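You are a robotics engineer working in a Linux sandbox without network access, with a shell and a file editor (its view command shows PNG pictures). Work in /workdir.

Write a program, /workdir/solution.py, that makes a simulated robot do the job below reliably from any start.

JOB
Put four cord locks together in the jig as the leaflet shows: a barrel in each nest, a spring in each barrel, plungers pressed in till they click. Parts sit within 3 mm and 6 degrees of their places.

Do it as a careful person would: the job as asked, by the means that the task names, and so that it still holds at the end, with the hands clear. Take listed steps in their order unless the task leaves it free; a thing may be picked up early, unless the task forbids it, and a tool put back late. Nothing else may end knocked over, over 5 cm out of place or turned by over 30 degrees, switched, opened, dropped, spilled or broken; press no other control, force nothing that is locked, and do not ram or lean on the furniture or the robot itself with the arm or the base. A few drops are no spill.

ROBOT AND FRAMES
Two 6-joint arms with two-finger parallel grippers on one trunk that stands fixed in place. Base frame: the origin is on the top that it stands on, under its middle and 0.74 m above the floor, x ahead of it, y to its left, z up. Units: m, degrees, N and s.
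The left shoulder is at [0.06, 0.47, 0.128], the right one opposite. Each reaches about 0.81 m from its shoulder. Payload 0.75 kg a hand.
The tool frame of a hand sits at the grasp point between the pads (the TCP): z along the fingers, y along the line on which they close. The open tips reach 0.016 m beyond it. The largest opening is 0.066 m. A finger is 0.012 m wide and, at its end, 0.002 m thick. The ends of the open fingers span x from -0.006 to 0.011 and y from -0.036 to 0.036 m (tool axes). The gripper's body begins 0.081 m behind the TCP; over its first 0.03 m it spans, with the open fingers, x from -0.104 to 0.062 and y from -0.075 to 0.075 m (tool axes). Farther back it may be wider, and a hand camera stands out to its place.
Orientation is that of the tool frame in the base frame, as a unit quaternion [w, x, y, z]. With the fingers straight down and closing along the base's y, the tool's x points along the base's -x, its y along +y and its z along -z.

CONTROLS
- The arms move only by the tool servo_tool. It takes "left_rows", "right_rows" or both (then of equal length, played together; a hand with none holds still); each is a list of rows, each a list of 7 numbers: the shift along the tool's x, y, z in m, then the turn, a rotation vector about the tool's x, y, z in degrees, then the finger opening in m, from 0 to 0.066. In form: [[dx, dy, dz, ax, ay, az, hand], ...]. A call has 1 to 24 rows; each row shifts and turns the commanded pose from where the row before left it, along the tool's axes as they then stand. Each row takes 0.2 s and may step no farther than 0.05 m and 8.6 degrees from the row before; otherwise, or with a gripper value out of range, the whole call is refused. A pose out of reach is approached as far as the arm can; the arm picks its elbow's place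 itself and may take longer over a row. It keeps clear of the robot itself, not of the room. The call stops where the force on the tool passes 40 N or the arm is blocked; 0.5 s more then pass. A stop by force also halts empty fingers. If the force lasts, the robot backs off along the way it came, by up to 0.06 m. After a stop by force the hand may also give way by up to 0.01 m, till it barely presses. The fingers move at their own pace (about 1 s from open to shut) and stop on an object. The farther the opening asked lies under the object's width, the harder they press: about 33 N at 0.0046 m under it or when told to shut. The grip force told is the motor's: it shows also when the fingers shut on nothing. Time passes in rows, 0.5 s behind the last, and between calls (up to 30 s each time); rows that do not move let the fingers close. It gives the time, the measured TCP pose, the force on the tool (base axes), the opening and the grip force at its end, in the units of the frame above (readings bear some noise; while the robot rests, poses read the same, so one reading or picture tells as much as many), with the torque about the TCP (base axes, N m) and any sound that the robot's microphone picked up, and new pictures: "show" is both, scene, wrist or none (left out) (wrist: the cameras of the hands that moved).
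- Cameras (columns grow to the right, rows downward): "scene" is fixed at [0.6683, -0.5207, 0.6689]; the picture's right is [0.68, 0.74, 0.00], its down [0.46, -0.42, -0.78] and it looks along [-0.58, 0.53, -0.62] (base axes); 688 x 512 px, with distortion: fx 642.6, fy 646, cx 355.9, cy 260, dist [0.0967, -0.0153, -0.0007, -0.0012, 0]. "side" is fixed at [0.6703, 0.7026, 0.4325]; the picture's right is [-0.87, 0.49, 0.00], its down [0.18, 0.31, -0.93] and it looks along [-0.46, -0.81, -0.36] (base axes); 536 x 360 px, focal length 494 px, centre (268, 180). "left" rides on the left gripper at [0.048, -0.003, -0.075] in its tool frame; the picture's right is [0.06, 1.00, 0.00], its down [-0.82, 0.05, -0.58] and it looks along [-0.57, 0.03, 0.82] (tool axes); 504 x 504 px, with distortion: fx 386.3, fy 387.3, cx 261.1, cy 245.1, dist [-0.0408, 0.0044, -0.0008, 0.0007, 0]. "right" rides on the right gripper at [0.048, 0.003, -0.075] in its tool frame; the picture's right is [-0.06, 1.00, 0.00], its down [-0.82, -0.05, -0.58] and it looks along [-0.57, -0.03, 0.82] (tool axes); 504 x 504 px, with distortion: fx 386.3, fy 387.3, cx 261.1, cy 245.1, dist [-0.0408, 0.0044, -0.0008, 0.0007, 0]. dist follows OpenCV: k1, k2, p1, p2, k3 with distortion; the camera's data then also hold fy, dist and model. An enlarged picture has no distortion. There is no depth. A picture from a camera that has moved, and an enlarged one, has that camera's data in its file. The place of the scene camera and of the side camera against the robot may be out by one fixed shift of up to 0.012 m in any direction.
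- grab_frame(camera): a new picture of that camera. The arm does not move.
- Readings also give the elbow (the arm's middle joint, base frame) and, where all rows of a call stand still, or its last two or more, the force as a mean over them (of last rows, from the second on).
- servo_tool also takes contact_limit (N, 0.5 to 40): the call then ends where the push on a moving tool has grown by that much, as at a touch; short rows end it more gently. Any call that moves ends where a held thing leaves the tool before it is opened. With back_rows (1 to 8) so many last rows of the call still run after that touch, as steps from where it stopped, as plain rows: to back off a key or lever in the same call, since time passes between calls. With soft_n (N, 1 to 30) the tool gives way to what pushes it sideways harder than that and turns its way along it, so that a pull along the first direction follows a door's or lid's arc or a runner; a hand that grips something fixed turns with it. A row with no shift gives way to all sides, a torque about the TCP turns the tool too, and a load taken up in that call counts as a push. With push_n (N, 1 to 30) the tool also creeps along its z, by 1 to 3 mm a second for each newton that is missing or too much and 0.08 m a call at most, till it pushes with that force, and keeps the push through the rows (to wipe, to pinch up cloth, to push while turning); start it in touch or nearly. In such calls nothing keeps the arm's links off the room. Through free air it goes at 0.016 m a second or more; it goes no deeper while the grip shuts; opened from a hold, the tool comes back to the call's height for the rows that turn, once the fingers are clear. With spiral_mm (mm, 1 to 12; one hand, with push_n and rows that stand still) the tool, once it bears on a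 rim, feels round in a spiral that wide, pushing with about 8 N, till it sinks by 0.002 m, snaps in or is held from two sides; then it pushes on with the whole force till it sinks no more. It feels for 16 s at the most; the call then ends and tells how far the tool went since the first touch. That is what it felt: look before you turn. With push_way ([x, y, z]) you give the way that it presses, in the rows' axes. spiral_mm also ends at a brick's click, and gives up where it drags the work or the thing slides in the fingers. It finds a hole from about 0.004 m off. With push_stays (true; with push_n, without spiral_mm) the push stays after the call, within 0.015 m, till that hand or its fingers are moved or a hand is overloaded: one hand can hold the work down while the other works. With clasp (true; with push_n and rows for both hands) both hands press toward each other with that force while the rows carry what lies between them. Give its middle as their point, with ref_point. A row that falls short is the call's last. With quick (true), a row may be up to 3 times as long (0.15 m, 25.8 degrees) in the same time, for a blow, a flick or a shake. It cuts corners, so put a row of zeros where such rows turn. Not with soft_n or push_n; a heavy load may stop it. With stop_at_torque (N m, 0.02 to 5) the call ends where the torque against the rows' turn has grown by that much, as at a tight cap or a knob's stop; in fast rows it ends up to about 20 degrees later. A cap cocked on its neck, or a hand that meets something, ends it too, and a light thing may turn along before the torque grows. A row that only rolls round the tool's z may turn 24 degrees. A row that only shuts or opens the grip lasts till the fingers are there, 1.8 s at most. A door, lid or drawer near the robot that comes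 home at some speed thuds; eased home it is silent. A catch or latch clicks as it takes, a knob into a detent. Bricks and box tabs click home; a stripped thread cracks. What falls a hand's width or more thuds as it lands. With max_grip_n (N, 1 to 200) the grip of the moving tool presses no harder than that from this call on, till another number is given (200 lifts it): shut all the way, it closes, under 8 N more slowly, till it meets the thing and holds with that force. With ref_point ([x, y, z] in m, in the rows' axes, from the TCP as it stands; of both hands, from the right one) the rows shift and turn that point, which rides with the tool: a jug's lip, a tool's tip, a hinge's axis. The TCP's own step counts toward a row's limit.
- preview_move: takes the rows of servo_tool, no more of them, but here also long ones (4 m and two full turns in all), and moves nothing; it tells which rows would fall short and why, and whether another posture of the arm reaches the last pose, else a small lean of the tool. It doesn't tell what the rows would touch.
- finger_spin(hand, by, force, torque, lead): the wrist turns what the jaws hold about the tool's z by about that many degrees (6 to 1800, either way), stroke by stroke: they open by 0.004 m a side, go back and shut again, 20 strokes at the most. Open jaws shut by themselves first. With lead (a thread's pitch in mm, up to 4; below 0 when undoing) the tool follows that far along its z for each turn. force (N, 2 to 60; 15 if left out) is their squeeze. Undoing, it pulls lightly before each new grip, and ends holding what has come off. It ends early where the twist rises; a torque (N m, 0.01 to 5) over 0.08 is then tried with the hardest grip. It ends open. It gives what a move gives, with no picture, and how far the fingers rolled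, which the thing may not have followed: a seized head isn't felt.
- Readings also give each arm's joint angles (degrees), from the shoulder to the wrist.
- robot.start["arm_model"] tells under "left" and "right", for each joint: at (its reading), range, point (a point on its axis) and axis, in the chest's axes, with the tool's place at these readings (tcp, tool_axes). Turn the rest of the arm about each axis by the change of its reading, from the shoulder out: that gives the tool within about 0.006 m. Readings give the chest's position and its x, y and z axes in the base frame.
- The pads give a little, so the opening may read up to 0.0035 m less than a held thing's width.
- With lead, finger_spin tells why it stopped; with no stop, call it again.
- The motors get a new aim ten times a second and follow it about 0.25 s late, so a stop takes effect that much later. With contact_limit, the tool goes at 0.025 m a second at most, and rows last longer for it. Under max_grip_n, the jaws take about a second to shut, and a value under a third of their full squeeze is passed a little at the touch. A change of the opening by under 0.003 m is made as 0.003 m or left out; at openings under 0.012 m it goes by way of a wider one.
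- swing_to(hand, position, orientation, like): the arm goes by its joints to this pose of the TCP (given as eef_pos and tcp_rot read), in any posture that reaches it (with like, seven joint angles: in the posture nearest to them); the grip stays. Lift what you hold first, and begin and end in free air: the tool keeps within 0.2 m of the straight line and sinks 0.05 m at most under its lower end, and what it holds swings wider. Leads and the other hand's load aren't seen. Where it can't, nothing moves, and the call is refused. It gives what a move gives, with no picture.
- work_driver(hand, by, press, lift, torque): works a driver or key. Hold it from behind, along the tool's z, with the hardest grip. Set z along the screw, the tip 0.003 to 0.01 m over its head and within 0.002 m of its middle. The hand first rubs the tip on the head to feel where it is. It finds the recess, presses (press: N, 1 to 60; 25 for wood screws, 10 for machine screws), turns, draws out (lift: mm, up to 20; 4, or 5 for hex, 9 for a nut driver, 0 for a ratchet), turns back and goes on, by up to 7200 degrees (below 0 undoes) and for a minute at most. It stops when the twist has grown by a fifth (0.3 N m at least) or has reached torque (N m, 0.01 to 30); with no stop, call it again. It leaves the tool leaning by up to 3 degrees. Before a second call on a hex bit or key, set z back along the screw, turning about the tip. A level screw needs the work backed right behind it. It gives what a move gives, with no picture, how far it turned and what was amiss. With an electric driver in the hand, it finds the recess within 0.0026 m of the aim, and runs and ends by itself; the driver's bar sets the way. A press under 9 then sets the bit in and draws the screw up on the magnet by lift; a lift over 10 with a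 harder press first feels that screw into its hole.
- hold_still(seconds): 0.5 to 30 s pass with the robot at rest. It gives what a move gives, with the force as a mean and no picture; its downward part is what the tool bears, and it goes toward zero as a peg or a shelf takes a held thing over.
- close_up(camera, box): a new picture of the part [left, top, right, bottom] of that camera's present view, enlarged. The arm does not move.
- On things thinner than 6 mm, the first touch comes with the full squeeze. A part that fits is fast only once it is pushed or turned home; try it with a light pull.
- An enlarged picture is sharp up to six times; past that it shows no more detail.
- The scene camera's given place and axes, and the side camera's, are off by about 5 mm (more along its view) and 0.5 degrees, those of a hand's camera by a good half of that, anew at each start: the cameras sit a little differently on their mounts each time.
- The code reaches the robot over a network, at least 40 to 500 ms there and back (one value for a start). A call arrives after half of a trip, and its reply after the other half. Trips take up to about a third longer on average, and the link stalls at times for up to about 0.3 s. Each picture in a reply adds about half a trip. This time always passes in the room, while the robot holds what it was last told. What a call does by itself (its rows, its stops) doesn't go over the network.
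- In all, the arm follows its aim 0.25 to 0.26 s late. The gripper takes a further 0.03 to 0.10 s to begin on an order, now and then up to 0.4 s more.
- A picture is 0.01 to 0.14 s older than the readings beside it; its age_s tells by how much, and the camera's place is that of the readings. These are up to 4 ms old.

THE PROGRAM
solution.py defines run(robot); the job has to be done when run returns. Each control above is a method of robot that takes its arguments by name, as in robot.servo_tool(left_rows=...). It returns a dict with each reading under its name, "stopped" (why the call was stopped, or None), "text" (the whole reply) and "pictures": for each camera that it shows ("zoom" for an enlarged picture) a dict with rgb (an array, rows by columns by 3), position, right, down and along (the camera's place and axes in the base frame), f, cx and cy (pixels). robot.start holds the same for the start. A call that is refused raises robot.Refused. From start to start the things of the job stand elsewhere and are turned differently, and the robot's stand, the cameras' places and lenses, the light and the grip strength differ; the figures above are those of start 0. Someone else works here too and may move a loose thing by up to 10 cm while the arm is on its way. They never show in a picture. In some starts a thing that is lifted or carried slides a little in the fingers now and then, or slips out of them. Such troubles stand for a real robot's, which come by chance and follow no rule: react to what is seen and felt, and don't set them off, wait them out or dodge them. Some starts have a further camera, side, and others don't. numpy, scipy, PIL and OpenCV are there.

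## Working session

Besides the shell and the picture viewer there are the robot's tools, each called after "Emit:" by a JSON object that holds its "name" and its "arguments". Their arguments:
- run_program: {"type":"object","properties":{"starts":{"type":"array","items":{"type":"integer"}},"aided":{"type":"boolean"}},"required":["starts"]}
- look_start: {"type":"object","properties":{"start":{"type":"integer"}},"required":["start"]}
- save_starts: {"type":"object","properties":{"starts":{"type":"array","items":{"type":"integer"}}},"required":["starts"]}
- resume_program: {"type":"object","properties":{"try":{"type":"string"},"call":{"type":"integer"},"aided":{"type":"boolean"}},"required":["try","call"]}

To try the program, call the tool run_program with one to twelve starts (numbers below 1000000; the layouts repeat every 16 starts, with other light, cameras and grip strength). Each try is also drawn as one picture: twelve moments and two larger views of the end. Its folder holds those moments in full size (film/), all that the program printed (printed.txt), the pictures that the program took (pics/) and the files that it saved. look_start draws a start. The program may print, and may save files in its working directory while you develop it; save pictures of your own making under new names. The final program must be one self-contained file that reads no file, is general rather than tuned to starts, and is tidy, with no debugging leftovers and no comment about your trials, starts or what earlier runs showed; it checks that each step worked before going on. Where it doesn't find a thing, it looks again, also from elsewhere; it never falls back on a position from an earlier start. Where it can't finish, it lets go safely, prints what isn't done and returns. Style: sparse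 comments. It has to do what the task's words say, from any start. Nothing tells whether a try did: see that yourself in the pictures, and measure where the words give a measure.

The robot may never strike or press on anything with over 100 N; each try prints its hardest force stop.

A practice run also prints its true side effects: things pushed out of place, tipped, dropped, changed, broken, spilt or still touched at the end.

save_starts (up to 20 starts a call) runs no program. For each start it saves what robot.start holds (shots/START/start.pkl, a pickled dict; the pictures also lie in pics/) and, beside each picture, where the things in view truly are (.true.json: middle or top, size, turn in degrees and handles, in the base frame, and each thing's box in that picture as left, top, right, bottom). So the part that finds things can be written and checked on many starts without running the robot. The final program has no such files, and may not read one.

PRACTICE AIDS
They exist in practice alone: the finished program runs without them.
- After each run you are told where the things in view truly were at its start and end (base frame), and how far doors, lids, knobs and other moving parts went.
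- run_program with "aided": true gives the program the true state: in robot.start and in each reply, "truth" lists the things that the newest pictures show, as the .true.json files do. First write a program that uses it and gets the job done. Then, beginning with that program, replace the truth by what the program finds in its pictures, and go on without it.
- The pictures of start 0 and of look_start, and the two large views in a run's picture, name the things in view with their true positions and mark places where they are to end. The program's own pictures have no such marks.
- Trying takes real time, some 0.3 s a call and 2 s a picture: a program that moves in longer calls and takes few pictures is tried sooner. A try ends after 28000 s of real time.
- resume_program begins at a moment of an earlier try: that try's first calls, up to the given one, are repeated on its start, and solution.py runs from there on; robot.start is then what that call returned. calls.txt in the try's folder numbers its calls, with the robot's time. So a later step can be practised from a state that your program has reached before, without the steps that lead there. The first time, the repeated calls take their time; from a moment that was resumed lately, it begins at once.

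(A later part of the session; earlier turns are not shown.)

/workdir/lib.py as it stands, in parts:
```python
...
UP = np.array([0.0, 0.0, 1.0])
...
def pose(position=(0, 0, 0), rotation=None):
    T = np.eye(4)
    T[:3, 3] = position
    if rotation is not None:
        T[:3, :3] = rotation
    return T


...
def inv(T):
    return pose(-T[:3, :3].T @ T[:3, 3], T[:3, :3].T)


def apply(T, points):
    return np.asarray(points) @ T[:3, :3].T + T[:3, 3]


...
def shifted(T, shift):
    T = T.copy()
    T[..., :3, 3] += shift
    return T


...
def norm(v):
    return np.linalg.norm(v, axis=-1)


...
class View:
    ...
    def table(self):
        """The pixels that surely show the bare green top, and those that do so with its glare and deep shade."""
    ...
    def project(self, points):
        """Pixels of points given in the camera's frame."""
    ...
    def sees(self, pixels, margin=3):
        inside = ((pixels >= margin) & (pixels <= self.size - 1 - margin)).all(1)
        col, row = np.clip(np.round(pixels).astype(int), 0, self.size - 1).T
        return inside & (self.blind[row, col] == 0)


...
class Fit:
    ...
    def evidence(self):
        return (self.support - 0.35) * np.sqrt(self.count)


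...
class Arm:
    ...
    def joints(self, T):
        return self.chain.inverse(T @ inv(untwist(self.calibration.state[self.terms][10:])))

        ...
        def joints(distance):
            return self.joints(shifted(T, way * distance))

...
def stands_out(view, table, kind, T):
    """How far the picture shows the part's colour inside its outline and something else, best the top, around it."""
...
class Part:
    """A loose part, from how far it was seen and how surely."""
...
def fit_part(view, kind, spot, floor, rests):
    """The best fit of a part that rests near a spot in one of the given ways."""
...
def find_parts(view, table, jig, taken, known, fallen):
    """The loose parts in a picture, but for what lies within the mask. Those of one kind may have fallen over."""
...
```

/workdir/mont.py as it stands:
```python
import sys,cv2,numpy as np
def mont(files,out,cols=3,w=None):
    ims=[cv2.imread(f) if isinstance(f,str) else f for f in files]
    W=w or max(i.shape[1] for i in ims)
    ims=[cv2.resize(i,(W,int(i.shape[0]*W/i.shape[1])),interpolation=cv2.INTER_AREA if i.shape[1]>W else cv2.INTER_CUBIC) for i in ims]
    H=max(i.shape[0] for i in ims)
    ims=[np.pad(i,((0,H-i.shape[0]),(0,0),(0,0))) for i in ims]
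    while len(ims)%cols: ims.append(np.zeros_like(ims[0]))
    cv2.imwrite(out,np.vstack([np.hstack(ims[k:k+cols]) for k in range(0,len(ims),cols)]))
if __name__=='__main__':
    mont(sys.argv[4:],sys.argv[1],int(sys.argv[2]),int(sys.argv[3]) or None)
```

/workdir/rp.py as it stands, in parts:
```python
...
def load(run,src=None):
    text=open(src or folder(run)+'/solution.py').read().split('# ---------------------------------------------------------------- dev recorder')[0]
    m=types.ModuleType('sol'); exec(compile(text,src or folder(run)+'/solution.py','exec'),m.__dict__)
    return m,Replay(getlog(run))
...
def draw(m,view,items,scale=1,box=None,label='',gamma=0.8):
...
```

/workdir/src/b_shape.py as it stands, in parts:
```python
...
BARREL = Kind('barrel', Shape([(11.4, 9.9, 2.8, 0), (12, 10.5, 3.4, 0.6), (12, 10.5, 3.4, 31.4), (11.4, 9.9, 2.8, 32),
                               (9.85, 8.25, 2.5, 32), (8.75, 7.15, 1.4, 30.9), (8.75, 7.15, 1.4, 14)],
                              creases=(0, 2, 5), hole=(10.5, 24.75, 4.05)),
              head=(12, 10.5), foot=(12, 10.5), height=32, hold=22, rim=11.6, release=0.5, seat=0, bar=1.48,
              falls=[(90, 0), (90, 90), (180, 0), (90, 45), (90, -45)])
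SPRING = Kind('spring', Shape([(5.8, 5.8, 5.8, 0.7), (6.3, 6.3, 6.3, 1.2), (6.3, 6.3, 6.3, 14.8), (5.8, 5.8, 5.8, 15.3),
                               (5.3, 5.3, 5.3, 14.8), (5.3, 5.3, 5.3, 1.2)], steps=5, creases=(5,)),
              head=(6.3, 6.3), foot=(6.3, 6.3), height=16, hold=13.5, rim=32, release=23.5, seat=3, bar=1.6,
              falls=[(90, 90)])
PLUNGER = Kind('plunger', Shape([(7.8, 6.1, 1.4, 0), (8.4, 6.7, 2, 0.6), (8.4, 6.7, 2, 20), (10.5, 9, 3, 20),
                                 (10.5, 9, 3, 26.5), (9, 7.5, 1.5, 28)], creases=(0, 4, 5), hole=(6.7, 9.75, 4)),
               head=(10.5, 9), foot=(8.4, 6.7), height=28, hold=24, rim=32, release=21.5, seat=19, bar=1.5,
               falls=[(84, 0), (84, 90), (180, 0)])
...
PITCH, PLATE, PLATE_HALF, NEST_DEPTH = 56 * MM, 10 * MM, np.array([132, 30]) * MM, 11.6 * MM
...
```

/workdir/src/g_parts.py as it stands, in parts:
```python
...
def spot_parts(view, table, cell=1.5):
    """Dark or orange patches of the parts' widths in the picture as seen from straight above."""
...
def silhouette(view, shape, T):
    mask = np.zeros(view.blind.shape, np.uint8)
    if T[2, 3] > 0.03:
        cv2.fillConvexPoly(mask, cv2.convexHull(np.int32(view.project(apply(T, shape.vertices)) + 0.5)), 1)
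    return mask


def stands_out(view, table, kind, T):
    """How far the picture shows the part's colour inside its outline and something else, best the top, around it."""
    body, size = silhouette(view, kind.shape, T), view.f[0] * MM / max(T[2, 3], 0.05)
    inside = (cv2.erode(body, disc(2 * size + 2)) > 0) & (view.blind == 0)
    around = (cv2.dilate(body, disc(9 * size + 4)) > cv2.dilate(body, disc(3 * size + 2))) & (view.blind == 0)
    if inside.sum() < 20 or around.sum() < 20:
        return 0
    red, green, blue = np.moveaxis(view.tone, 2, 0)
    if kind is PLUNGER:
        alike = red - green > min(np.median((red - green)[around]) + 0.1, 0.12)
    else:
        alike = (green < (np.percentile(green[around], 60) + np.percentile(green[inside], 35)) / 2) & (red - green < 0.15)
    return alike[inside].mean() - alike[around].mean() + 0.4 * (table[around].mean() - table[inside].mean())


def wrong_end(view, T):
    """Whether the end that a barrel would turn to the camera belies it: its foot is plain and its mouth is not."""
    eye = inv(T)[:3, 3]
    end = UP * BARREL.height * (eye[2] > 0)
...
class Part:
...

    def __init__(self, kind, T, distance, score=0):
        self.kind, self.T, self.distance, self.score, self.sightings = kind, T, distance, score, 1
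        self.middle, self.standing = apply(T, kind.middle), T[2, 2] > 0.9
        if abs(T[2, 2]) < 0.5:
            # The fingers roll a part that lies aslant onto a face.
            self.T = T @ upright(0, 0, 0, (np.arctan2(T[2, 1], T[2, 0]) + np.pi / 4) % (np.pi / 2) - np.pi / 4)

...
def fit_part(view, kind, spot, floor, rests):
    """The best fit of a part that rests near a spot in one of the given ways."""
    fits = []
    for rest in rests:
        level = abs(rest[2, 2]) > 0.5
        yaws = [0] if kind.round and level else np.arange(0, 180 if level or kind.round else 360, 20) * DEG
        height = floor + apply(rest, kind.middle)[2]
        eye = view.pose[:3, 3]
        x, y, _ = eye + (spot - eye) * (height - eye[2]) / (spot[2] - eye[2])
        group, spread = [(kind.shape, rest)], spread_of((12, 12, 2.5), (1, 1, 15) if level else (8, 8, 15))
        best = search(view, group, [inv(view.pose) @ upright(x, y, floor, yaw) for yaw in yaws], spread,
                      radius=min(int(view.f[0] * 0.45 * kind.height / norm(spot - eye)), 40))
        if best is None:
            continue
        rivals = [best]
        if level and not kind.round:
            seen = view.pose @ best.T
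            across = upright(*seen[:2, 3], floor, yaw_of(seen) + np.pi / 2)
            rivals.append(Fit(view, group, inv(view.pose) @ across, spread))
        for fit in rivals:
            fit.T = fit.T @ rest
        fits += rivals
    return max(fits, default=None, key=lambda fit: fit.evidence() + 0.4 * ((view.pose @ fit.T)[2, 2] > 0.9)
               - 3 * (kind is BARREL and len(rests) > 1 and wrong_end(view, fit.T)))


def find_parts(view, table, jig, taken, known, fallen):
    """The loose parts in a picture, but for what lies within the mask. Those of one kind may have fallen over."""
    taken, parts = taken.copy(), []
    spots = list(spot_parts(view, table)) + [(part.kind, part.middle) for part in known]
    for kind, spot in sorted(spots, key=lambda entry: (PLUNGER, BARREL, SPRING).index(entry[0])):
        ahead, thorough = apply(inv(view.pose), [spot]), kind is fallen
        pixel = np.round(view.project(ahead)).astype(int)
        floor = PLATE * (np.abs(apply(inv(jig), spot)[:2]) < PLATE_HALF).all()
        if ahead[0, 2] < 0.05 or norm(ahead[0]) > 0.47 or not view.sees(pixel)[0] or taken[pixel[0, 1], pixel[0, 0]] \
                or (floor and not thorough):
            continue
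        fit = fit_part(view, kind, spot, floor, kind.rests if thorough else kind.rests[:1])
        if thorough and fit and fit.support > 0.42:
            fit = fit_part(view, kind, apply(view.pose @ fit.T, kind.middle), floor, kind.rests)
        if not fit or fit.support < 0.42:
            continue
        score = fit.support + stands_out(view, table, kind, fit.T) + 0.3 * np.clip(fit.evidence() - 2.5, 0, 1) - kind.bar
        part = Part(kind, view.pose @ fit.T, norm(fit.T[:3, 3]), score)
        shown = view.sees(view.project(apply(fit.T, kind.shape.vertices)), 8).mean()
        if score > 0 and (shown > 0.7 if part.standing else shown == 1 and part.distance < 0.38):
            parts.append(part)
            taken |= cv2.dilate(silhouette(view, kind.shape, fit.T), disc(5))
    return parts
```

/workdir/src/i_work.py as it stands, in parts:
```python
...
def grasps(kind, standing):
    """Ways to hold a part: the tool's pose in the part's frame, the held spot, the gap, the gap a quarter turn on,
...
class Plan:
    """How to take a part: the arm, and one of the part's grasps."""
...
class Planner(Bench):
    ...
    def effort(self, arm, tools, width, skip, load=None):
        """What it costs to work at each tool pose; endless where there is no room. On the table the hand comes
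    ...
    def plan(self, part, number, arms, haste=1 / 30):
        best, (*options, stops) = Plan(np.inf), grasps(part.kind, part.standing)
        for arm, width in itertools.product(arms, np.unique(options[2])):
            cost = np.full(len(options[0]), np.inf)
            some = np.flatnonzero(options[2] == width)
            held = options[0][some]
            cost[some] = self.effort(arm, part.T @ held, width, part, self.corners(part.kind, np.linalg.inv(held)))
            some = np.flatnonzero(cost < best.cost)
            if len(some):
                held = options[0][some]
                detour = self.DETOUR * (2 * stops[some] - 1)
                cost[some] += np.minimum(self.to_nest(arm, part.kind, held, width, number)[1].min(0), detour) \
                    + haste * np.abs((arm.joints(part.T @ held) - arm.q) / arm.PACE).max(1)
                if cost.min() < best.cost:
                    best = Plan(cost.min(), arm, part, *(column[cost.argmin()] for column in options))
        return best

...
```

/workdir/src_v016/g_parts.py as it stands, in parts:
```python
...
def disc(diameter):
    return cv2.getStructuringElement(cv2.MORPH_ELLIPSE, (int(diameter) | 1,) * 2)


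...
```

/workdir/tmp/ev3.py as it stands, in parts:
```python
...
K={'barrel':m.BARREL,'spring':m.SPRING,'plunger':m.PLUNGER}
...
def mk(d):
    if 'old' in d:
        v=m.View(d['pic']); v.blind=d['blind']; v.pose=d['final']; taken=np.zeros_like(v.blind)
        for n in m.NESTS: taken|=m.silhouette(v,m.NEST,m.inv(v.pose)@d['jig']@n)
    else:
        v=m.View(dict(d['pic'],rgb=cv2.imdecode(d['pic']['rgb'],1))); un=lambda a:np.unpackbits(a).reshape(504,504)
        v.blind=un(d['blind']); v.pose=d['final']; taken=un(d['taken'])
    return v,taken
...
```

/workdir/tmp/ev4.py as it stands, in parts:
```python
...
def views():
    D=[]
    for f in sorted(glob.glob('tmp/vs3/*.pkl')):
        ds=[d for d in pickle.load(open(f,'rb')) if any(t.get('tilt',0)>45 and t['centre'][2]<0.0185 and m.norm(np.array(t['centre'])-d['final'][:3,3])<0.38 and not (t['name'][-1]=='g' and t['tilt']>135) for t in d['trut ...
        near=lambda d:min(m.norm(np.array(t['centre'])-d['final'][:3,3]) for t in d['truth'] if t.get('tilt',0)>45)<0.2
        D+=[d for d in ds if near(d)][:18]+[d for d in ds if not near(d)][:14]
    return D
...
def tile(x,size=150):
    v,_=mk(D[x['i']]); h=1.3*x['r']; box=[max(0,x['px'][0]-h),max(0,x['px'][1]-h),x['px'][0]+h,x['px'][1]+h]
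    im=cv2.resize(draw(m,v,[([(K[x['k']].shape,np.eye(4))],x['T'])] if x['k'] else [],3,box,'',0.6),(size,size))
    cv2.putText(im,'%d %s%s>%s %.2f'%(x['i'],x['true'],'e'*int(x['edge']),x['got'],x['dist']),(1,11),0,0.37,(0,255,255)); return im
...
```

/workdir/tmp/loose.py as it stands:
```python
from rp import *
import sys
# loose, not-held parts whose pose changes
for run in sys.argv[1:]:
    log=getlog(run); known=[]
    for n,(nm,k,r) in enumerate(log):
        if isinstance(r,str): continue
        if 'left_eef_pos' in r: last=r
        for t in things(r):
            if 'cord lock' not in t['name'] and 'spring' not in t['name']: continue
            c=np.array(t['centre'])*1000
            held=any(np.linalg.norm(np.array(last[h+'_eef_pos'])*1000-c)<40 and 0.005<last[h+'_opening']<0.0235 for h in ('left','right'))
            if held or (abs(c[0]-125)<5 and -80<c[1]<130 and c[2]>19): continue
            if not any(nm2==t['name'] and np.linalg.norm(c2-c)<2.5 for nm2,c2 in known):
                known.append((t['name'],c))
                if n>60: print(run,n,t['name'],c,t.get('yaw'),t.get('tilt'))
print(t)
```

```bash
cd /workdir && ./py tmp/loose.py 020_start13 020_start31 020_start4 | cut -c1-120 | head -50; cat > tmp/ev9.py <<'E'
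from rp import *
import lib as m
from ev3 import mk,K
ims=[]
for run in sys.argv[2:]:
    for d in pickle.load(open(f'tmp/vs3/{run}.pkl','rb')):
        L=[t for t in d['truth'] if sys.argv[1] in t['name'] and 45<t.get('tilt',0)<135 and 0<t['centre'][2]<0.02 and m.norm(np.array(t['centre'])-d['final'][:3,3])<0.19]
        if not L: continue
        v,taken=mk(d); P=m.find_parts(v,v.table[1],d['jig'],taken,[m.Part(K[k],t,ds) for k,t,ds in d['known']],K[sys.argv[1]])
        if any(p.kind.name==sys.argv[1] and not p.standing for p in P): continue
        f=m.fit_part(v,K[sys.argv[1]],np.array(L[0]['centre']),0,K[sys.argv[1]].rests)
        ims.append(draw(m,v,[([(K[sys.argv[1]].shape,np.eye(4))],f.T)] if f else [],1,None,'%s %d\n%.2f %.2f %.1f'%(run[4:],d['n'],f.support,m.stands_out(v,v.table[1],K[sys.argv[1]],f.T),f.evidence()) if f else run,0.6))
        if len(ims)%6==0: break
mont(ims,'tmp/o.png',4,380)
E
PYTHONPATH=$PYTHONPATH:tmp ./py tmp/ev9.py barrel 020_start31 020_start4
```

```text
020_start13 233 cord lock barrel [ 420. -217. -539.] 151.0 74
020_start13 234 cord lock barrel [ 276.  365. -729.] 121.0 90
020_start31 98 cord lock barrel [215. -93.  12.] 81.0 90
020_start31 239 cord lock barrel [ 202. -142.   12.] 27.0 90
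020_start31 265 cord lock barrel [ 202. -142.   63.] -3.0 90
020_start31 267 cord lock barrel [ 244. -125.   64.] 100.0 91
020_start31 269 cord lock barrel [ 250. -142.   62.] -150.0 89
020_start31 272 cord lock barrel [ 249. -143.   27.] -162.0 89
020_start31 273 cord lock barrel [ 249. -143.   24.] -174.0 90
020_start31 274 cord lock barrel [ 248. -143.   21.] 130.0 90
020_start31 275 cord lock barrel [ 251. -141.   18.] -158.0 89
020_start31 277 cord lock barrel [ 250. -143.   16.] -171.0 90
020_start31 279 cord lock barrel [ 249. -144.   12.] 168.0 90
020_start31 360 steel spring [ 219. -315.    6.] 55.0 90
020_start31 557 steel spring [ 204. -168.    8.] 106.0 0
020_start31 593 steel spring [130. -79.  18.] -111.0 0
020_start4 110 cord lock barrel [ 72. 157.  15.] -88.0 69
020_start4 164 cord lock barrel [248.  96.  16.] 90.0 0
020_start4 303 cord lock barrel [270. 218.  16.] -180.0 0
020_start4 452 steel spring [247. 101.   8.] -95.0 180
020_start4 626 steel spring [121. 126.  16.] -17.0 90
020_start4 627 steel spring [124. 125.  16.] -13.0 90
020_start4 679 cord lock plunger [180. 124.  14.] -56.0 180
020_start4 801 cord lock plunger [183. 126.  14.] -59.0 180
020_start4 801 cord lock plunger [183.  98.  10.] -31.0 83
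{'name': 'leaflet', 'centre': [0.417, 0.158, 0.133], 'size': [0.42, 0.193, 0.265], 'yaw': -104.0, 'tilt': 0, 'foot_top_z
```

View /workdir/tmp/o.png

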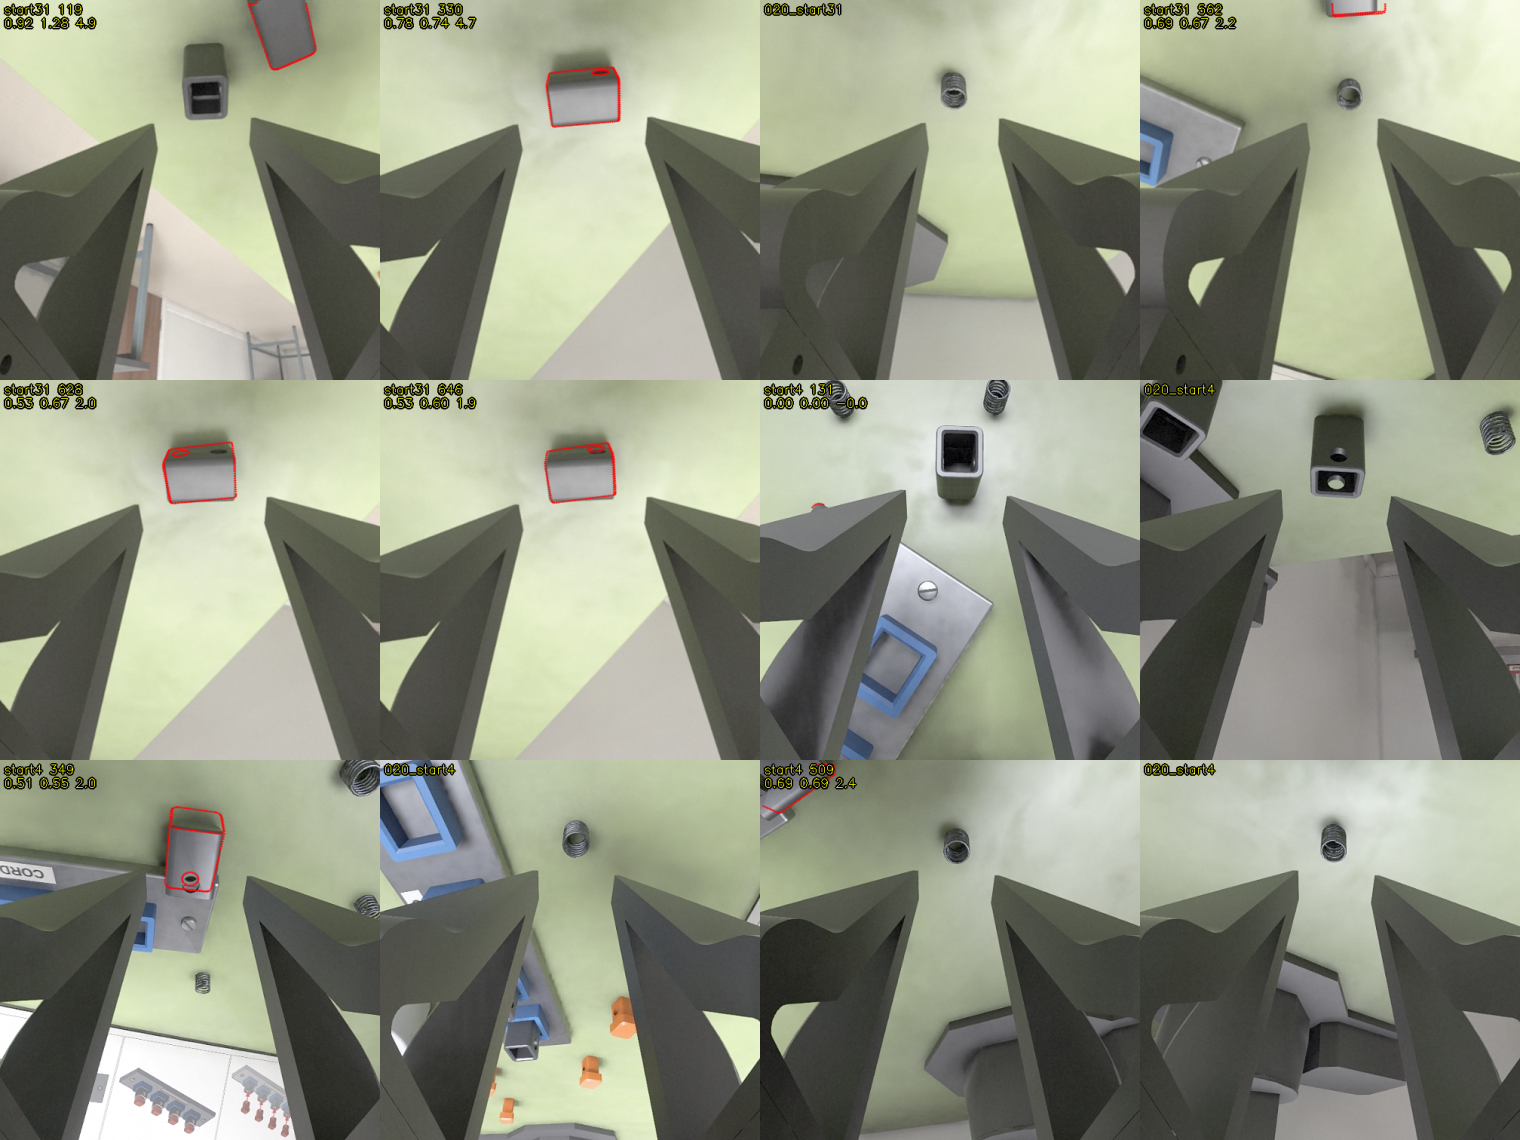

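```bash
cd /workdir && python3 - <<'E'
p='src/g_parts.py'; s=open(p).read()
s=s.replace('''def stands_out(view, table, kind, T):''','''def stands_out(view, table, kind, T):''')
s=s.replace('''        alike = (green < (np.percentile(green[around], 60) + np.percentile(green[inside], 35)) / 2) & (red - green < 0.15)
''','''        alike = (green < (np.percentile(green[around], 60) + np.percentile(green[inside], 35)) / 2) & (red - green < 0.15)
    if kind is BARREL and (view.pose @ T)[2, 2] < 0.5:
        # A face that is turned to the light is grey.
        tint = green - (red + blue) / 2
        alike |= (tint < 0.4 * np.median(tint[around])) & (red - green < 0.15)
        table = table & ~alike
''')
s=s.replace('''    return max(fits, default=None, key=lambda fit: fit.evidence() + 0.4 * ((view.pose @ fit.T)[2, 2] > 0.9)
''','''    favour = np.interp(norm(spot - eye), (0.17, 0.25), (-0.2, 0.8)) if kind.round else 0.4
    return max(fits, default=None, key=lambda fit: fit.evidence() + favour * ((view.pose @ fit.T)[2, 2] > 0.9)
''')
s=s.replace('''    fits = []
    for rest in rests:''','''    fits, eye = [], view.pose[:3, 3]
    for rest in rests:''').replace('''        eye = view.pose[:3, 3]
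        x, y, _ =''','''        x, y, _ =''')
s=s.replace('''        if score > 0 and (shown''','''        if any(old.kind is kind and not old.standing and norm(old.middle - part.middle) < 0.015 for old in known):
            score += 0.3
        if score > 0 and (shown''')
open(p,'w').write(s)
p='src/b_shape.py'; s=open(p).read()
s=s.replace("falls=[(90, 0), (90, 90), (180, 0), (90, 45), (90, -45)])","falls=[(90, 0), (90, 90), (180, 0), (90, 45), (90, -45), (70, 0), (70, 90), (110, 0), (110, 90)])")
open(p,'w').write(s)
p='src/i_work.py'; s=open(p).read()
s=s.replace('''        best, (*options, stops) = Plan(np.inf), grasps(part.kind, part.standing)
''','''        best, (*options, stops) = Plan(np.inf), grasps(part.kind, part.standing)
        T = shifted(part.T, UP * max(-apply(part.T, part.kind.shape.vertices)[:, 2].min(), 0))
''').replace("self.effort(arm, part.T @ held, width, part,","self.effort(arm, T @ held, width, part,").replace("np.abs((arm.joints(part.T @ held) - arm.q)","np.abs((arm.joints(T @ held) - arm.q)")
open(p,'w').write(s)
E
./build.sh inj.py; sed -i 's/\[:18\]+\[d for d in ds if not near(d)\]\[:14\]/[:10]+[d for d in ds if not near(d)][:7]/' tmp/ev4.py; time PYTHONPATH=$PYTHONPATH:tmp ./py tmp/ev4.py 1
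```

```text
1710 lib.py
384.09461760520935 229
('barrel', 'L', 'far', 'L') 24
('barrel', 'L', 'far', 'None') 1
('barrel', 'L', 'near', 'L') 50
('barrel', 'L', 'near', 'None') 2
('barrel', 'Le', 'far', 'L') 7
('barrel', 'Le', 'far', 'None') 7
('barrel', 'Le', 'near', 'L') 13
('barrel', 'Le', 'near', 'None') 1
('barrel', 'U', 'far', 'U') 10
('barrel', 'U', 'near', 'U') 30
('none', '-', 'far', 'barrelL') 2
('none', '-', 'near', 'barrelL') 1
('plunger', 'L', 'far', 'L') 1
('plunger', 'L', 'near', 'L') 6
('plunger', 'U', 'far', 'U') 20
('plunger', 'U', 'near', 'U') 8
('spring', 'L', 'far', 'L') 7
('spring', 'L', 'far', 'None') 2
('spring', 'L', 'far', 'U') 5
('spring', 'L', 'near', 'L') 26
('spring', 'L', 'near', 'None') 2
('spring', 'L', 'near', 'U') 1
('spring', 'U', 'far', 'None') 2
('spring', 'U', 'far', 'U') 122
('spring', 'U', 'near', 'L') 1
('spring', 'U', 'near', 'None') 10
('spring', 'U', 'near', 'U') 40
real	6m25.102s
user	12m8.405s
sys	0m3.025s
```

View /workdir/tmp/o.png

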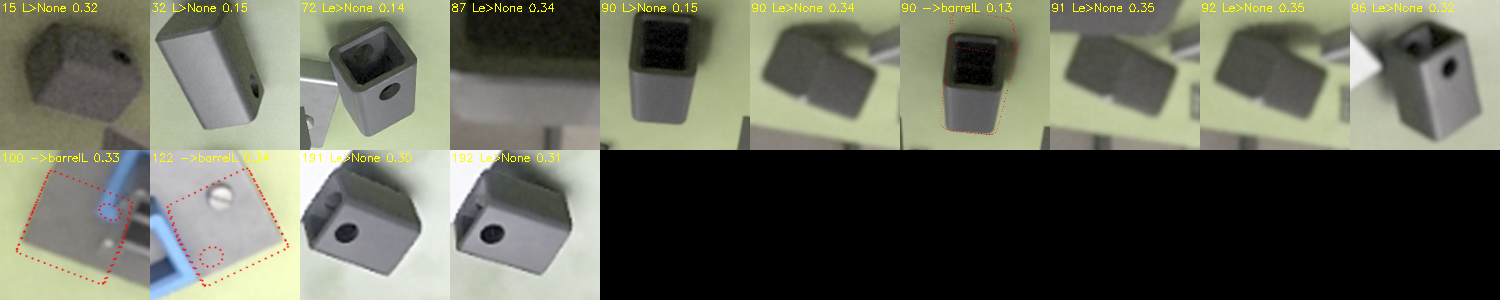

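```bash
cd /workdir && cat > tmp/ev4s.py <<'E'
from rp import *
import ev4
ev4.D=ev4.views(); R=pickle.load(open('tmp/ev4.pkl','rb'))
mont([ev4.tile(x) for x in R if x['true']!=x['got'] and x['kind']=='spring'][:70],'tmp/o.png',10,150)
E
PYTHONPATH=$PYTHONPATH:tmp ./py tmp/ev4s.py
```

```text
(no output)
```

View /workdir/tmp/o.png

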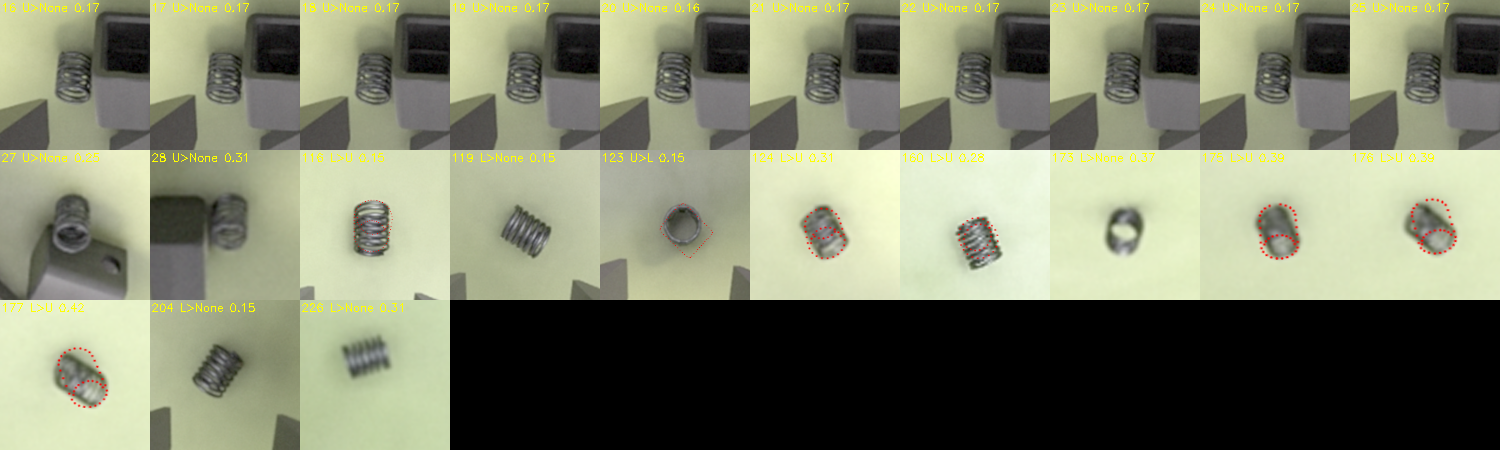

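```bash
cd /workdir && python3 - <<'E'
p='src/g_parts.py'; s=open(p).read()
old=s[s.index("def find_parts("):]
new='''def find_parts(view, table, jig, taken, known, fallen):
    """The loose parts in a picture, but for what lies within the mask. Those of one kind may have fallen over."""
    def on_plate(point):
        return (np.abs(apply(inv(jig), point)[:2]) < PLATE_HALF).all()

    taken, parts = taken.copy(), []
    spots = list(spot_parts(view, table)) + [(part.kind, part.middle) for part in known]
    for kind, spot in sorted(spots, key=lambda entry: (PLUNGER, BARREL, SPRING).index(entry[0])):
        ahead, thorough, floor = apply(inv(view.pose), [spot]), kind is fallen, PLATE * on_plate(spot)
        pixel = np.round(view.project(ahead)).astype(int)
        if ahead[0, 2] < 0.05 or norm(ahead[0]) > 0.47 or not view.sees(pixel)[0] or taken[pixel[0, 1], pixel[0, 0]] \\
                or (floor and not thorough):
            continue
        fit = fit_part(view, kind, spot, floor, kind.rests if thorough else kind.rests[:1])
        if thorough and fit and fit.support > 0.42:
            fit = fit_part(view, kind, apply(view.pose @ fit.T, kind.middle), floor, kind.rests)
        if not fit or fit.support < 0.42:
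            continue
        part = Part(kind, view.pose @ fit.T, norm(fit.T[:3, 3]))
        expected = any(old.kind is kind and not old.standing and norm(old.middle - part.middle) < 0.015 for old in known)
        part.score = fit.support + stands_out(view, table, kind, fit.T) + 0.3 * np.clip(fit.evidence() - 2.5, 0, 1) \\
            + 0.3 * expected - 0.3 * (kind is BARREL and on_plate(part.middle)) - kind.bar
        shown = view.sees(view.project(apply(fit.T, kind.shape.vertices)), 8).mean()
        if part.score > 0 and (shown > 0.7 if part.standing else shown == 1 and part.distance < 0.38):
            parts.append(part)
            taken |= cv2.dilate(silhouette(view, kind.shape, fit.T), disc(5))
    return parts
'''
s=s.replace(old,new)
s=s.replace('''    def __init__(self, kind, T, distance, score=0):
        self.kind, self.T, self.distance, self.score, self.sightings = kind, T, distance, score, 1''','''    def __init__(self, kind, T, distance):
        self.kind, self.T, self.distance, self.score, self.sightings = kind, T, distance, 0, 1''')
open(p,'w').write(s)
E
grep -n "Part(" src/*.py | head; grep -h "TROUBLE" runs/01[678]_start*/notes.txt | sort | uniq -c | sort -rn | head; ./build.sh inj.py
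```

```text
src/g_parts.py:132:        part = Part(kind, view.pose @ fit.T, norm(fit.T[:3, 3]))
src/i_work.py:112:        return min(options, key=lambda option: option[0] + min(self.plan(Part(kind, option[1], 0), number, self.arms).cost, 99))[1]
src/i_work.py:229:        self.parts.append(Part(kind, shifted(arm.tool() @ arm.hold, UP * (tool - arm.tool())[2, 3]), 0.2))
      8 TROUBLE the jig is not seen
      7 TROUBLE the barrel is not where it was seen
      5 TROUBLE the spring is not where it was seen
      4 TROUBLE the grip missed the spring
      3 TROUBLE the plunger is not where it was seen
      3 TROUBLE the plunger did not go in
      3 TROUBLE the barrel did not go in
      1 TROUBLE the spring sits too deep in the hand
      1 TROUBLE the grip missed the plunger
      1 TROUBLE stopped in row 6 (right hand): the force on the tool passed its limit at 48 N (the readings are from after the stop); the commanded pose is now the measured one
1712 lib.py
```

Emit:
{"name": "run_program", "arguments": {"starts": [3,31,1,9,4,7,14,8], "aided": true}}

```text
start 3: the program ran to its end; ended at 1301 s after 761 calls; force stops 0; side effects: none; picture: runs/021_start3/film.png
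truly, at the start (base frame, m): cord lock barrel middle [0.265, -0.283, 0.016], turned 96.0 degrees; steel spring middle [0.059, -0.191, 0.008], turned 62.0 degrees; cord lock barrel middle [0.27, -0.114, 0.016], turned 80.0 degrees; steel spring middle [0.044, -0.102, 0.008], turned 115.0 degrees; cord lock barrel middle [0.235, -0.21, 0.016], turned 64.0 degrees; steel spring middle [-0.034, -0.255, 0.008], turned 66.0 degrees; cord lock barrel middle [0.159, -0.159, 0.016], turned 97.0 degrees; steel spring middle [-0.019, -0.14, 0.008], turned 70.0 degrees; cord lock plunger middle [0.21, 0.202, 0.014], turned 120.0 degrees; cord lock plunger middle [0.191, 0.314, 0.014], turned 121.0 degrees; cord lock plunger middle [0.043, 0.221, 0.014], turned 85.0 degrees; cord lock plunger middle [0.027, 0.289, 0.014], turned 79.0 degrees
truly, at the end (base frame, m): cord lock barrel middle [0.126, -0.018, 0.026], turned 90.0 degrees; steel spring middle [0.126, 0.095, 0.021], turned -114.0 degrees; cord lock barrel middle [0.126, -0.074, 0.026], turned 90.0 degrees; steel spring middle [-0.007, -0.097, 0.006], turned 90.0 degrees; cord lock barrel middle [0.126, 0.038, 0.026], turned -90.0 degrees; steel spring middle [0.127, -0.018, 0.021], turned 10.0 degrees; cord lock barrel middle [0.126, 0.094, 0.026], turned -90.0 degrees; cord lock plunger middle [0.21, 0.202, 0.014], turned 120.0 degrees; cord lock plunger middle [0.191, 0.314, 0.014], turned 121.0 degrees; cord lock plunger middle [0.043, 0.221, 0.014], turned 85.0 degrees; cord lock plunger middle [0.027, 0.289, 0.014], turned 79.0 degrees
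Stopped: no spring could be put into nest 1
Not done: the spring in nest 1, the plunger in nest 1, the plunger in nest 2, the plunger in nest 3, the plunger in nest 4

start 31: the program ran to its end; ended at 1286 s after 915 calls; force stops 0; side effects: none; picture: runs/021_start31/film.png
truly, at the start (base frame, m): cord lock barrel middle [0.284, -0.261, 0.016], turned 104.0 degrees; cord lock barrel middle [0.207, -0.089, 0.016], turned 60.0 degrees; steel spring middle [0.097, -0.229, 0.008], turned 98.0 degrees; cord lock barrel middle [0.284, -0.184, 0.016], turned 47.0 degrees; cord lock barrel middle [0.257, -0.087, 0.016], turned 61.0 degrees; steel spring middle [-0.02, -0.206, 0.008], turned 92.0 degrees; cord lock plunger middle [0.046, 0.094, 0.014], turned 115.0 degrees; cord lock plunger middle [0.2, 0.293, 0.014], turned 121.0 degrees; cord lock plunger middle [0.191, 0.198, 0.014], turned 71.0 degrees; cord lock plunger middle [0.146, 0.19, 0.014], turned 100.0 degrees
truly, at the end (base frame, m): cord lock barrel middle [0.126, -0.018, 0.026], turned 90.0 degrees; cord lock barrel middle [0.126, -0.074, 0.026], turned 90.0 degrees; steel spring middle [0.127, 0.093, 0.021], turned 1.0 degrees; cord lock barrel middle [0.126, 0.038, 0.026], turned -90.0 degrees; cord lock barrel middle [0.126, 0.094, 0.026], turned 90.0 degrees; cord lock plunger middle [0.126, -0.074, 0.043], turned 90.0 degrees; cord lock plunger middle [0.126, 0.038, 0.043], turned 89.0 degrees; cord lock plunger middle [0.126, 0.094, 0.043], turned 91.0 degrees; cord lock plunger middle [0.126, -0.018, 0.043], turned -90.0 degrees
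All four cord locks are put together.

start 1: the program ran to its end; ended at 1242 s after 568 calls; force stops 0; side effects: none; picture: runs/021_start1/film.png
truly, at the start (base frame, m): cord lock barrel middle [-0.001, 0.338, 0.016], turned -119.0 degrees; cord lock barrel middle [-0.018, 0.244, 0.016], turned -91.0 degrees; steel spring middle [0.253, 0.102, 0.008], turned -75.0 degrees; cord lock barrel middle [0.031, 0.188, 0.016], turned -95.0 degrees; steel spring middle [0.208, 0.333, 0.008], turned -79.0 degrees; cord lock barrel middle [0.086, 0.277, 0.016], turned -112.0 degrees; steel spring middle [0.264, 0.177, 0.008], turned -97.0 degrees; cord lock plunger middle [-0.002, -0.17, 0.014], turned -114.0 degrees; cord lock plunger middle [0.178, -0.098, 0.014], turned -92.0 degrees; cord lock plunger middle [0.276, -0.145, 0.014], turned -88.0 degrees; cord lock plunger middle [0.041, -0.09, 0.014], turned -58.0 degrees; shock cord reel middle [0.5, -0.43, 0.043], turned 30.0 degrees; shock cord reel middle [0.52, -0.31, 0.043], turned 154.0 degrees; leaflet middle [0.447, 0.153, 0.133], turned -79.0 degrees
truly, at the end (base frame, m): 
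Stopped: no barrel could be put into nest 4
Not done: the barrel in nest 4, the spring in nest 1, the spring in nest 2, the spring in nest 3, the spring in nest 4, the plunger in nest 1, the plunger in nest 2, the plunger in nest 3, the plunger in nest 4

start 9: the program ran to its end; ended at 2159 s after 1284 calls; force stops 0; side effects: none; picture: runs/021_start9/film.png
truly, at the start (base frame, m): cord lock barrel middle [0.124, 0.342, 0.016], turned -75.0 degrees; steel spring middle [0.097, 0.279, 0.008], turned -114.0 degrees; cord lock barrel middle [-0.023, 0.133, 0.016], turned -82.0 degrees; steel spring middle [0.261, 0.195, 0.008], turned -126.0 degrees; cord lock barrel middle [-0.001, 0.204, 0.016], turned -69.0 degrees; steel spring middle [0.263, 0.303, 0.008], turned -53.0 degrees; cord lock barrel middle [0.028, 0.114, 0.016], turned -50.0 degrees; steel spring middle [0.207, 0.105, 0.008], turned -77.0 degrees; cord lock plunger middle [0.193, -0.171, 0.014], turned -69.0 degrees; cord lock plunger middle [0.078, -0.235, 0.014], turned -114.0 degrees; cord lock plunger middle [0.022, -0.116, 0.014], turned -104.0 degrees; cord lock plunger middle [0.154, -0.266, 0.014], turned -63.0 degrees; shock cord reel middle [0.5, -0.43, 0.043], turned 30.0 degrees; shock cord reel middle [0.52, -0.31, 0.043], turned 154.0 degrees; leaflet middle [0.454, 0.037, 0.133], turned -96.0 degrees
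truly, at the end (base frame, m): cord lock barrel middle [0.124, 0.124, 0.026], turned -90.0 degrees; cord lock barrel middle [0.124, 0.012, 0.026], turned -90.0 degrees; steel spring middle [0.102, -0.139, 0.006], turned -103.0 degrees; cord lock barrel middle [0.124, -0.044, 0.026], turned 90.0 degrees; cord lock barrel middle [0.124, 0.068, 0.026], turned -90.0 degrees; cord lock plunger middle [0.193, -0.171, 0.014], turned -69.0 degrees; cord lock plunger middle [0.078, -0.235, 0.014], turned -114.0 degrees; cord lock plunger middle [0.022, -0.116, 0.014], turned -104.0 degrees; cord lock plunger middle [0.154, -0.266, 0.014], turned -63.0 degrees; shock cord reel middle [0.5, -0.43, 0.043], turned 30.0 degrees; shock cord reel middle [0.52, -0.31, 0.043], turned 154.0 degrees
Stopped: no spring could be put into nest 4
Not done: the spring in nest 4, the plunger in nest 1, the plunger in nest 2, the plunger in nest 3, the plunger in nest 4

start 4: the program ran to its end; ended at 1380 s after 874 calls; force stops 0; side effects: none; picture: runs/021_start4/film.png
truly, at the start (base frame, m): cord lock barrel middle [0.04, 0.293, 0.016], turned -113.0 degrees; steel spring middle [0.024, 0.22, 0.008], turned -68.0 degrees; cord lock barrel middle [0.028, 0.159, 0.016], turned -64.0 degrees; steel spring middle [0.093, 0.269, 0.008], turned -64.0 degrees; cord lock barrel middle [0.087, 0.344, 0.016], turned -69.0 degrees; cord lock barrel middle [0.099, 0.221, 0.016], turned -58.0 degrees; steel spring middle [0.191, 0.096, 0.008], turned -99.0 degrees; cord lock plunger middle [0.203, -0.051, 0.014], turned -124.0 degrees; cord lock plunger middle [0.046, -0.153, 0.014], turned -121.0 degrees; cord lock plunger middle [0.161, -0.149, 0.014],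 turned -122.0 degrees; cord lock plunger middle [0.032, -0.254, 0.014], turned -109.0 degrees; shock cord reel middle [0.5, -0.43, 0.043], turned 30.0 degrees; shock cord reel middle [0.52, -0.31, 0.043], turned 154.0 degrees; leaflet middle [0.417, 0.158, 0.133], turned -104.0 degrees
truly, at the end (base frame, m): cord lock barrel middle [0.124, 0.012, 0.026], turned -90.0 degrees; cord lock barrel middle [0.124, 0.124, 0.026], turned -90.0 degrees; steel spring middle [0.124, 0.068, 0.021], turned -14.0 degrees; cord lock barrel middle [0.124, 0.068, 0.026], turned -90.0 degrees; cord lock barrel middle [0.124, -0.044, 0.026], turned 90.0 degrees; cord lock plunger middle [0.124, 0.124, 0.043], turned -89.0 degrees; cord lock plunger middle [0.124, -0.044, 0.043], turned -90.0 degrees; cord lock plunger middle [0.124, 0.068, 0.043], turned -90.0 degrees; cord lock plunger middle [0.124, 0.012, 0.043], turned 89.0 degrees; shock cord reel middle [0.5, -0.43, 0.043], turned 30.0 degrees; shock cord reel middle [0.52, -0.31, 0.043], turned 154.0 degrees; leaflet middle [0.417, 0.158, 0.133], turned -104.0 degrees
All four cord locks are put together.

start 7: the program ran to its end; ended at 1196 s after 842 calls; force stops 0; side effects: none; picture: runs/021_start7/film.png
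truly, at the start (base frame, m): cord lock barrel middle [0.245, -0.272, 0.016], turned 63.0 degrees; steel spring middle [0.035, -0.216, 0.008], turned 118.0 degrees; cord lock barrel middle [0.265, -0.198, 0.016], turned 87.0 degrees; steel spring middle [0.169, -0.217, 0.008], turned 71.0 degrees; cord lock barrel middle [0.182, -0.26, 0.016], turned 60.0 degrees; steel spring middle [0.089, -0.256, 0.008], turned 119.0 degrees; cord lock barrel middle [0.285, -0.079, 0.016], turned 76.0 degrees; steel spring middle [0.135, -0.233, 0.008], turned 120.0 degrees; cord lock plunger middle [0.051, 0.153, 0.014], turned 108.0 degrees; cord lock plunger middle [0.229, 0.144, 0.014], turned 97.0 degrees; cord lock plunger middle [0.172, 0.2, 0.014], turned 89.0 degrees; cord lock plunger middle [0.217, 0.201, 0.014], turned 98.0 degrees
truly, at the end (base frame, m): cord lock barrel middle [0.126, -0.018, 0.026], turned -90.0 degrees; steel spring middle [0.127, 0.094, 0.021], turned -157.0 degrees; cord lock barrel middle [0.126, 0.038, 0.026], turned -90.0 degrees; steel spring middle [0.125, -0.074, 0.021], turned 167.0 degrees; cord lock barrel middle [0.126, 0.094, 0.026], turned 90.0 degrees; steel spring middle [0.126, -0.017, 0.021], turned -12.0 degrees; cord lock barrel middle [0.126, -0.074, 0.026], turned 90.0 degrees; steel spring middle [0.126, 0.038, 0.021], turned -129.0 degrees; cord lock plunger middle [0.126, 0.094, 0.043], turned -89.0 degrees; cord lock plunger middle [0.126, -0.074, 0.043], turned 91.0 degrees; cord lock plunger middle [0.126, 0.038, 0.043], turned 91.0 degrees; cord lock plunger middle [0.126, -0.018, 0.043], turned 91.0 degrees
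All four cord locks are put together.

start 14: the program ran to its end; ended at 1457 s after 896 calls; force stops 0; side effects: none; picture: runs/021_start14/film.png
truly, at the start (base frame, m): cord lock barrel middle [0.199, -0.107, 0.016], turned 91.0 degrees; steel spring middle [-0.02, -0.238, 0.008], turned 105.0 degrees; cord lock barrel middle [0.3, -0.146, 0.016], turned 110.0 degrees; steel spring middle [0.014, -0.109, 0.008], turned 91.0 degrees; cord lock barrel middle [0.138, -0.232, 0.016], turned 110.0 degrees; steel spring middle [0.055, -0.111, 0.008], turned 79.0 degrees; cord lock barrel middle [0.186, -0.199, 0.016], turned 61.0 degrees; steel spring middle [0.091, -0.251, 0.008], turned 85.0 degrees; cord lock plunger middle [0.052, 0.124, 0.014], turned 111.0 degrees; cord lock plunger middle [0.143, 0.314, 0.014], turned 105.0 degrees; cord lock plunger middle [0.014, 0.079, 0.014], turned 111.0 degrees; cord lock plunger middle [0.21, 0.212, 0.014], turned 123.0 degrees
truly, at the end (base frame, m): cord lock barrel middle [0.126, -0.074, 0.026], turned 90.0 degrees; steel spring middle [0.126, 0.038, 0.021], turned 19.0 degrees; cord lock barrel middle [0.126, -0.018, 0.026], turned -90.0 degrees; steel spring middle [-0.057, -0.037, 0.006], turned 38.0 degrees; cord lock barrel middle [0.126, 0.094, 0.026], turned -90.0 degrees; steel spring middle [0.127, 0.093, 0.021], turned 72.0 degrees; cord lock barrel middle [0.126, 0.038, 0.026], turned -90.0 degrees; steel spring middle [0.126, -0.017, 0.021], turned -59.0 degrees; cord lock plunger middle [0.052, 0.124, 0.014], turned 111.0 degrees; cord lock plunger middle [0.143, 0.314, 0.014], turned 105.0 degrees; cord lock plunger middle [0.014, 0.079, 0.014], turned 111.0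 degrees; cord lock plunger middle [0.21, 0.212, 0.014], turned 123.0 degrees
Stopped: no spring could be put into nest 1
Not done: the spring in nest 1, the plunger in nest 1, the plunger in nest 2, the plunger in nest 3, the plunger in nest 4

start 8: the program ran to its end; ended at 2008 s after 1207 calls; force stops 0; side effects: none; picture: runs/021_start8/film.png
truly, at the start (base frame, m): cord lock barrel middle [0.032, 0.321, 0.016], turned -99.0 degrees; steel spring middle [0.184, 0.283, 0.008], turned -55.0 degrees; cord lock barrel middle [-0.012, 0.21, 0.016], turned -88.0 degrees; steel spring middle [0.041, 0.164, 0.008], turned -73.0 degrees; cord lock barrel middle [0.134, 0.342, 0.016], turned -96.0 degrees; steel spring middle [0.184, 0.352, 0.008], turned -72.0 degrees; cord lock barrel middle [0.033, 0.117, 0.016], turned -51.0 degrees; steel spring middle [0.147, 0.283, 0.008], turned -55.0 degrees; cord lock plunger middle [0.063, -0.162, 0.014], turned -115.0 degrees; cord lock plunger middle [0.022, -0.23, 0.014], turned -77.0 degrees; cord lock plunger middle [0.112, -0.181, 0.014], turned -89.0 degrees; cord lock plunger middle [0.2, -0.129, 0.014], turned -62.0 degrees; shock cord reel middle [0.5, -0.43, 0.043], turned 30.0 degrees; shock cord reel middle [0.52, -0.31, 0.043], turned 154.0 degrees
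truly, at the end (base frame, m): cord lock barrel middle [0.124, 0.068, 0.026], turned 90.0 degrees; cord lock barrel middle [0.124, 0.012, 0.026], turned -90.0 degrees; cord lock barrel middle [0.124, 0.124, 0.026], turned -90.0 degrees; cord lock barrel middle [0.124, -0.044, 0.026], turned 90.0 degrees; steel spring middle [0.586, 0.564, 0.006], turned -149.0 degrees; cord lock plunger middle [0.063, -0.162, 0.014], turned -115.0 degrees; cord lock plunger middle [0.022, -0.23, 0.014], turned -77.0 degrees; cord lock plunger middle [0.112, -0.181, 0.014], turned -89.0 degrees; cord lock plunger middle [0.2, -0.129, 0.014], turned -62.0 degrees; shock cord reel middle [0.5, -0.43, 0.043], turned 30.0 degrees; shock cord reel middle [0.52, -0.31, 0.043], turned 154.0 degrees; leaflet middle [0.385, 0.064, 0.133], turned -83.0 degrees
Stopped: no spring could be put into nest 3
Not done: the spring in nest 3, the plunger in nest 1, the plunger in nest 2, the plunger in nest 3, the plunger in nest 4
```

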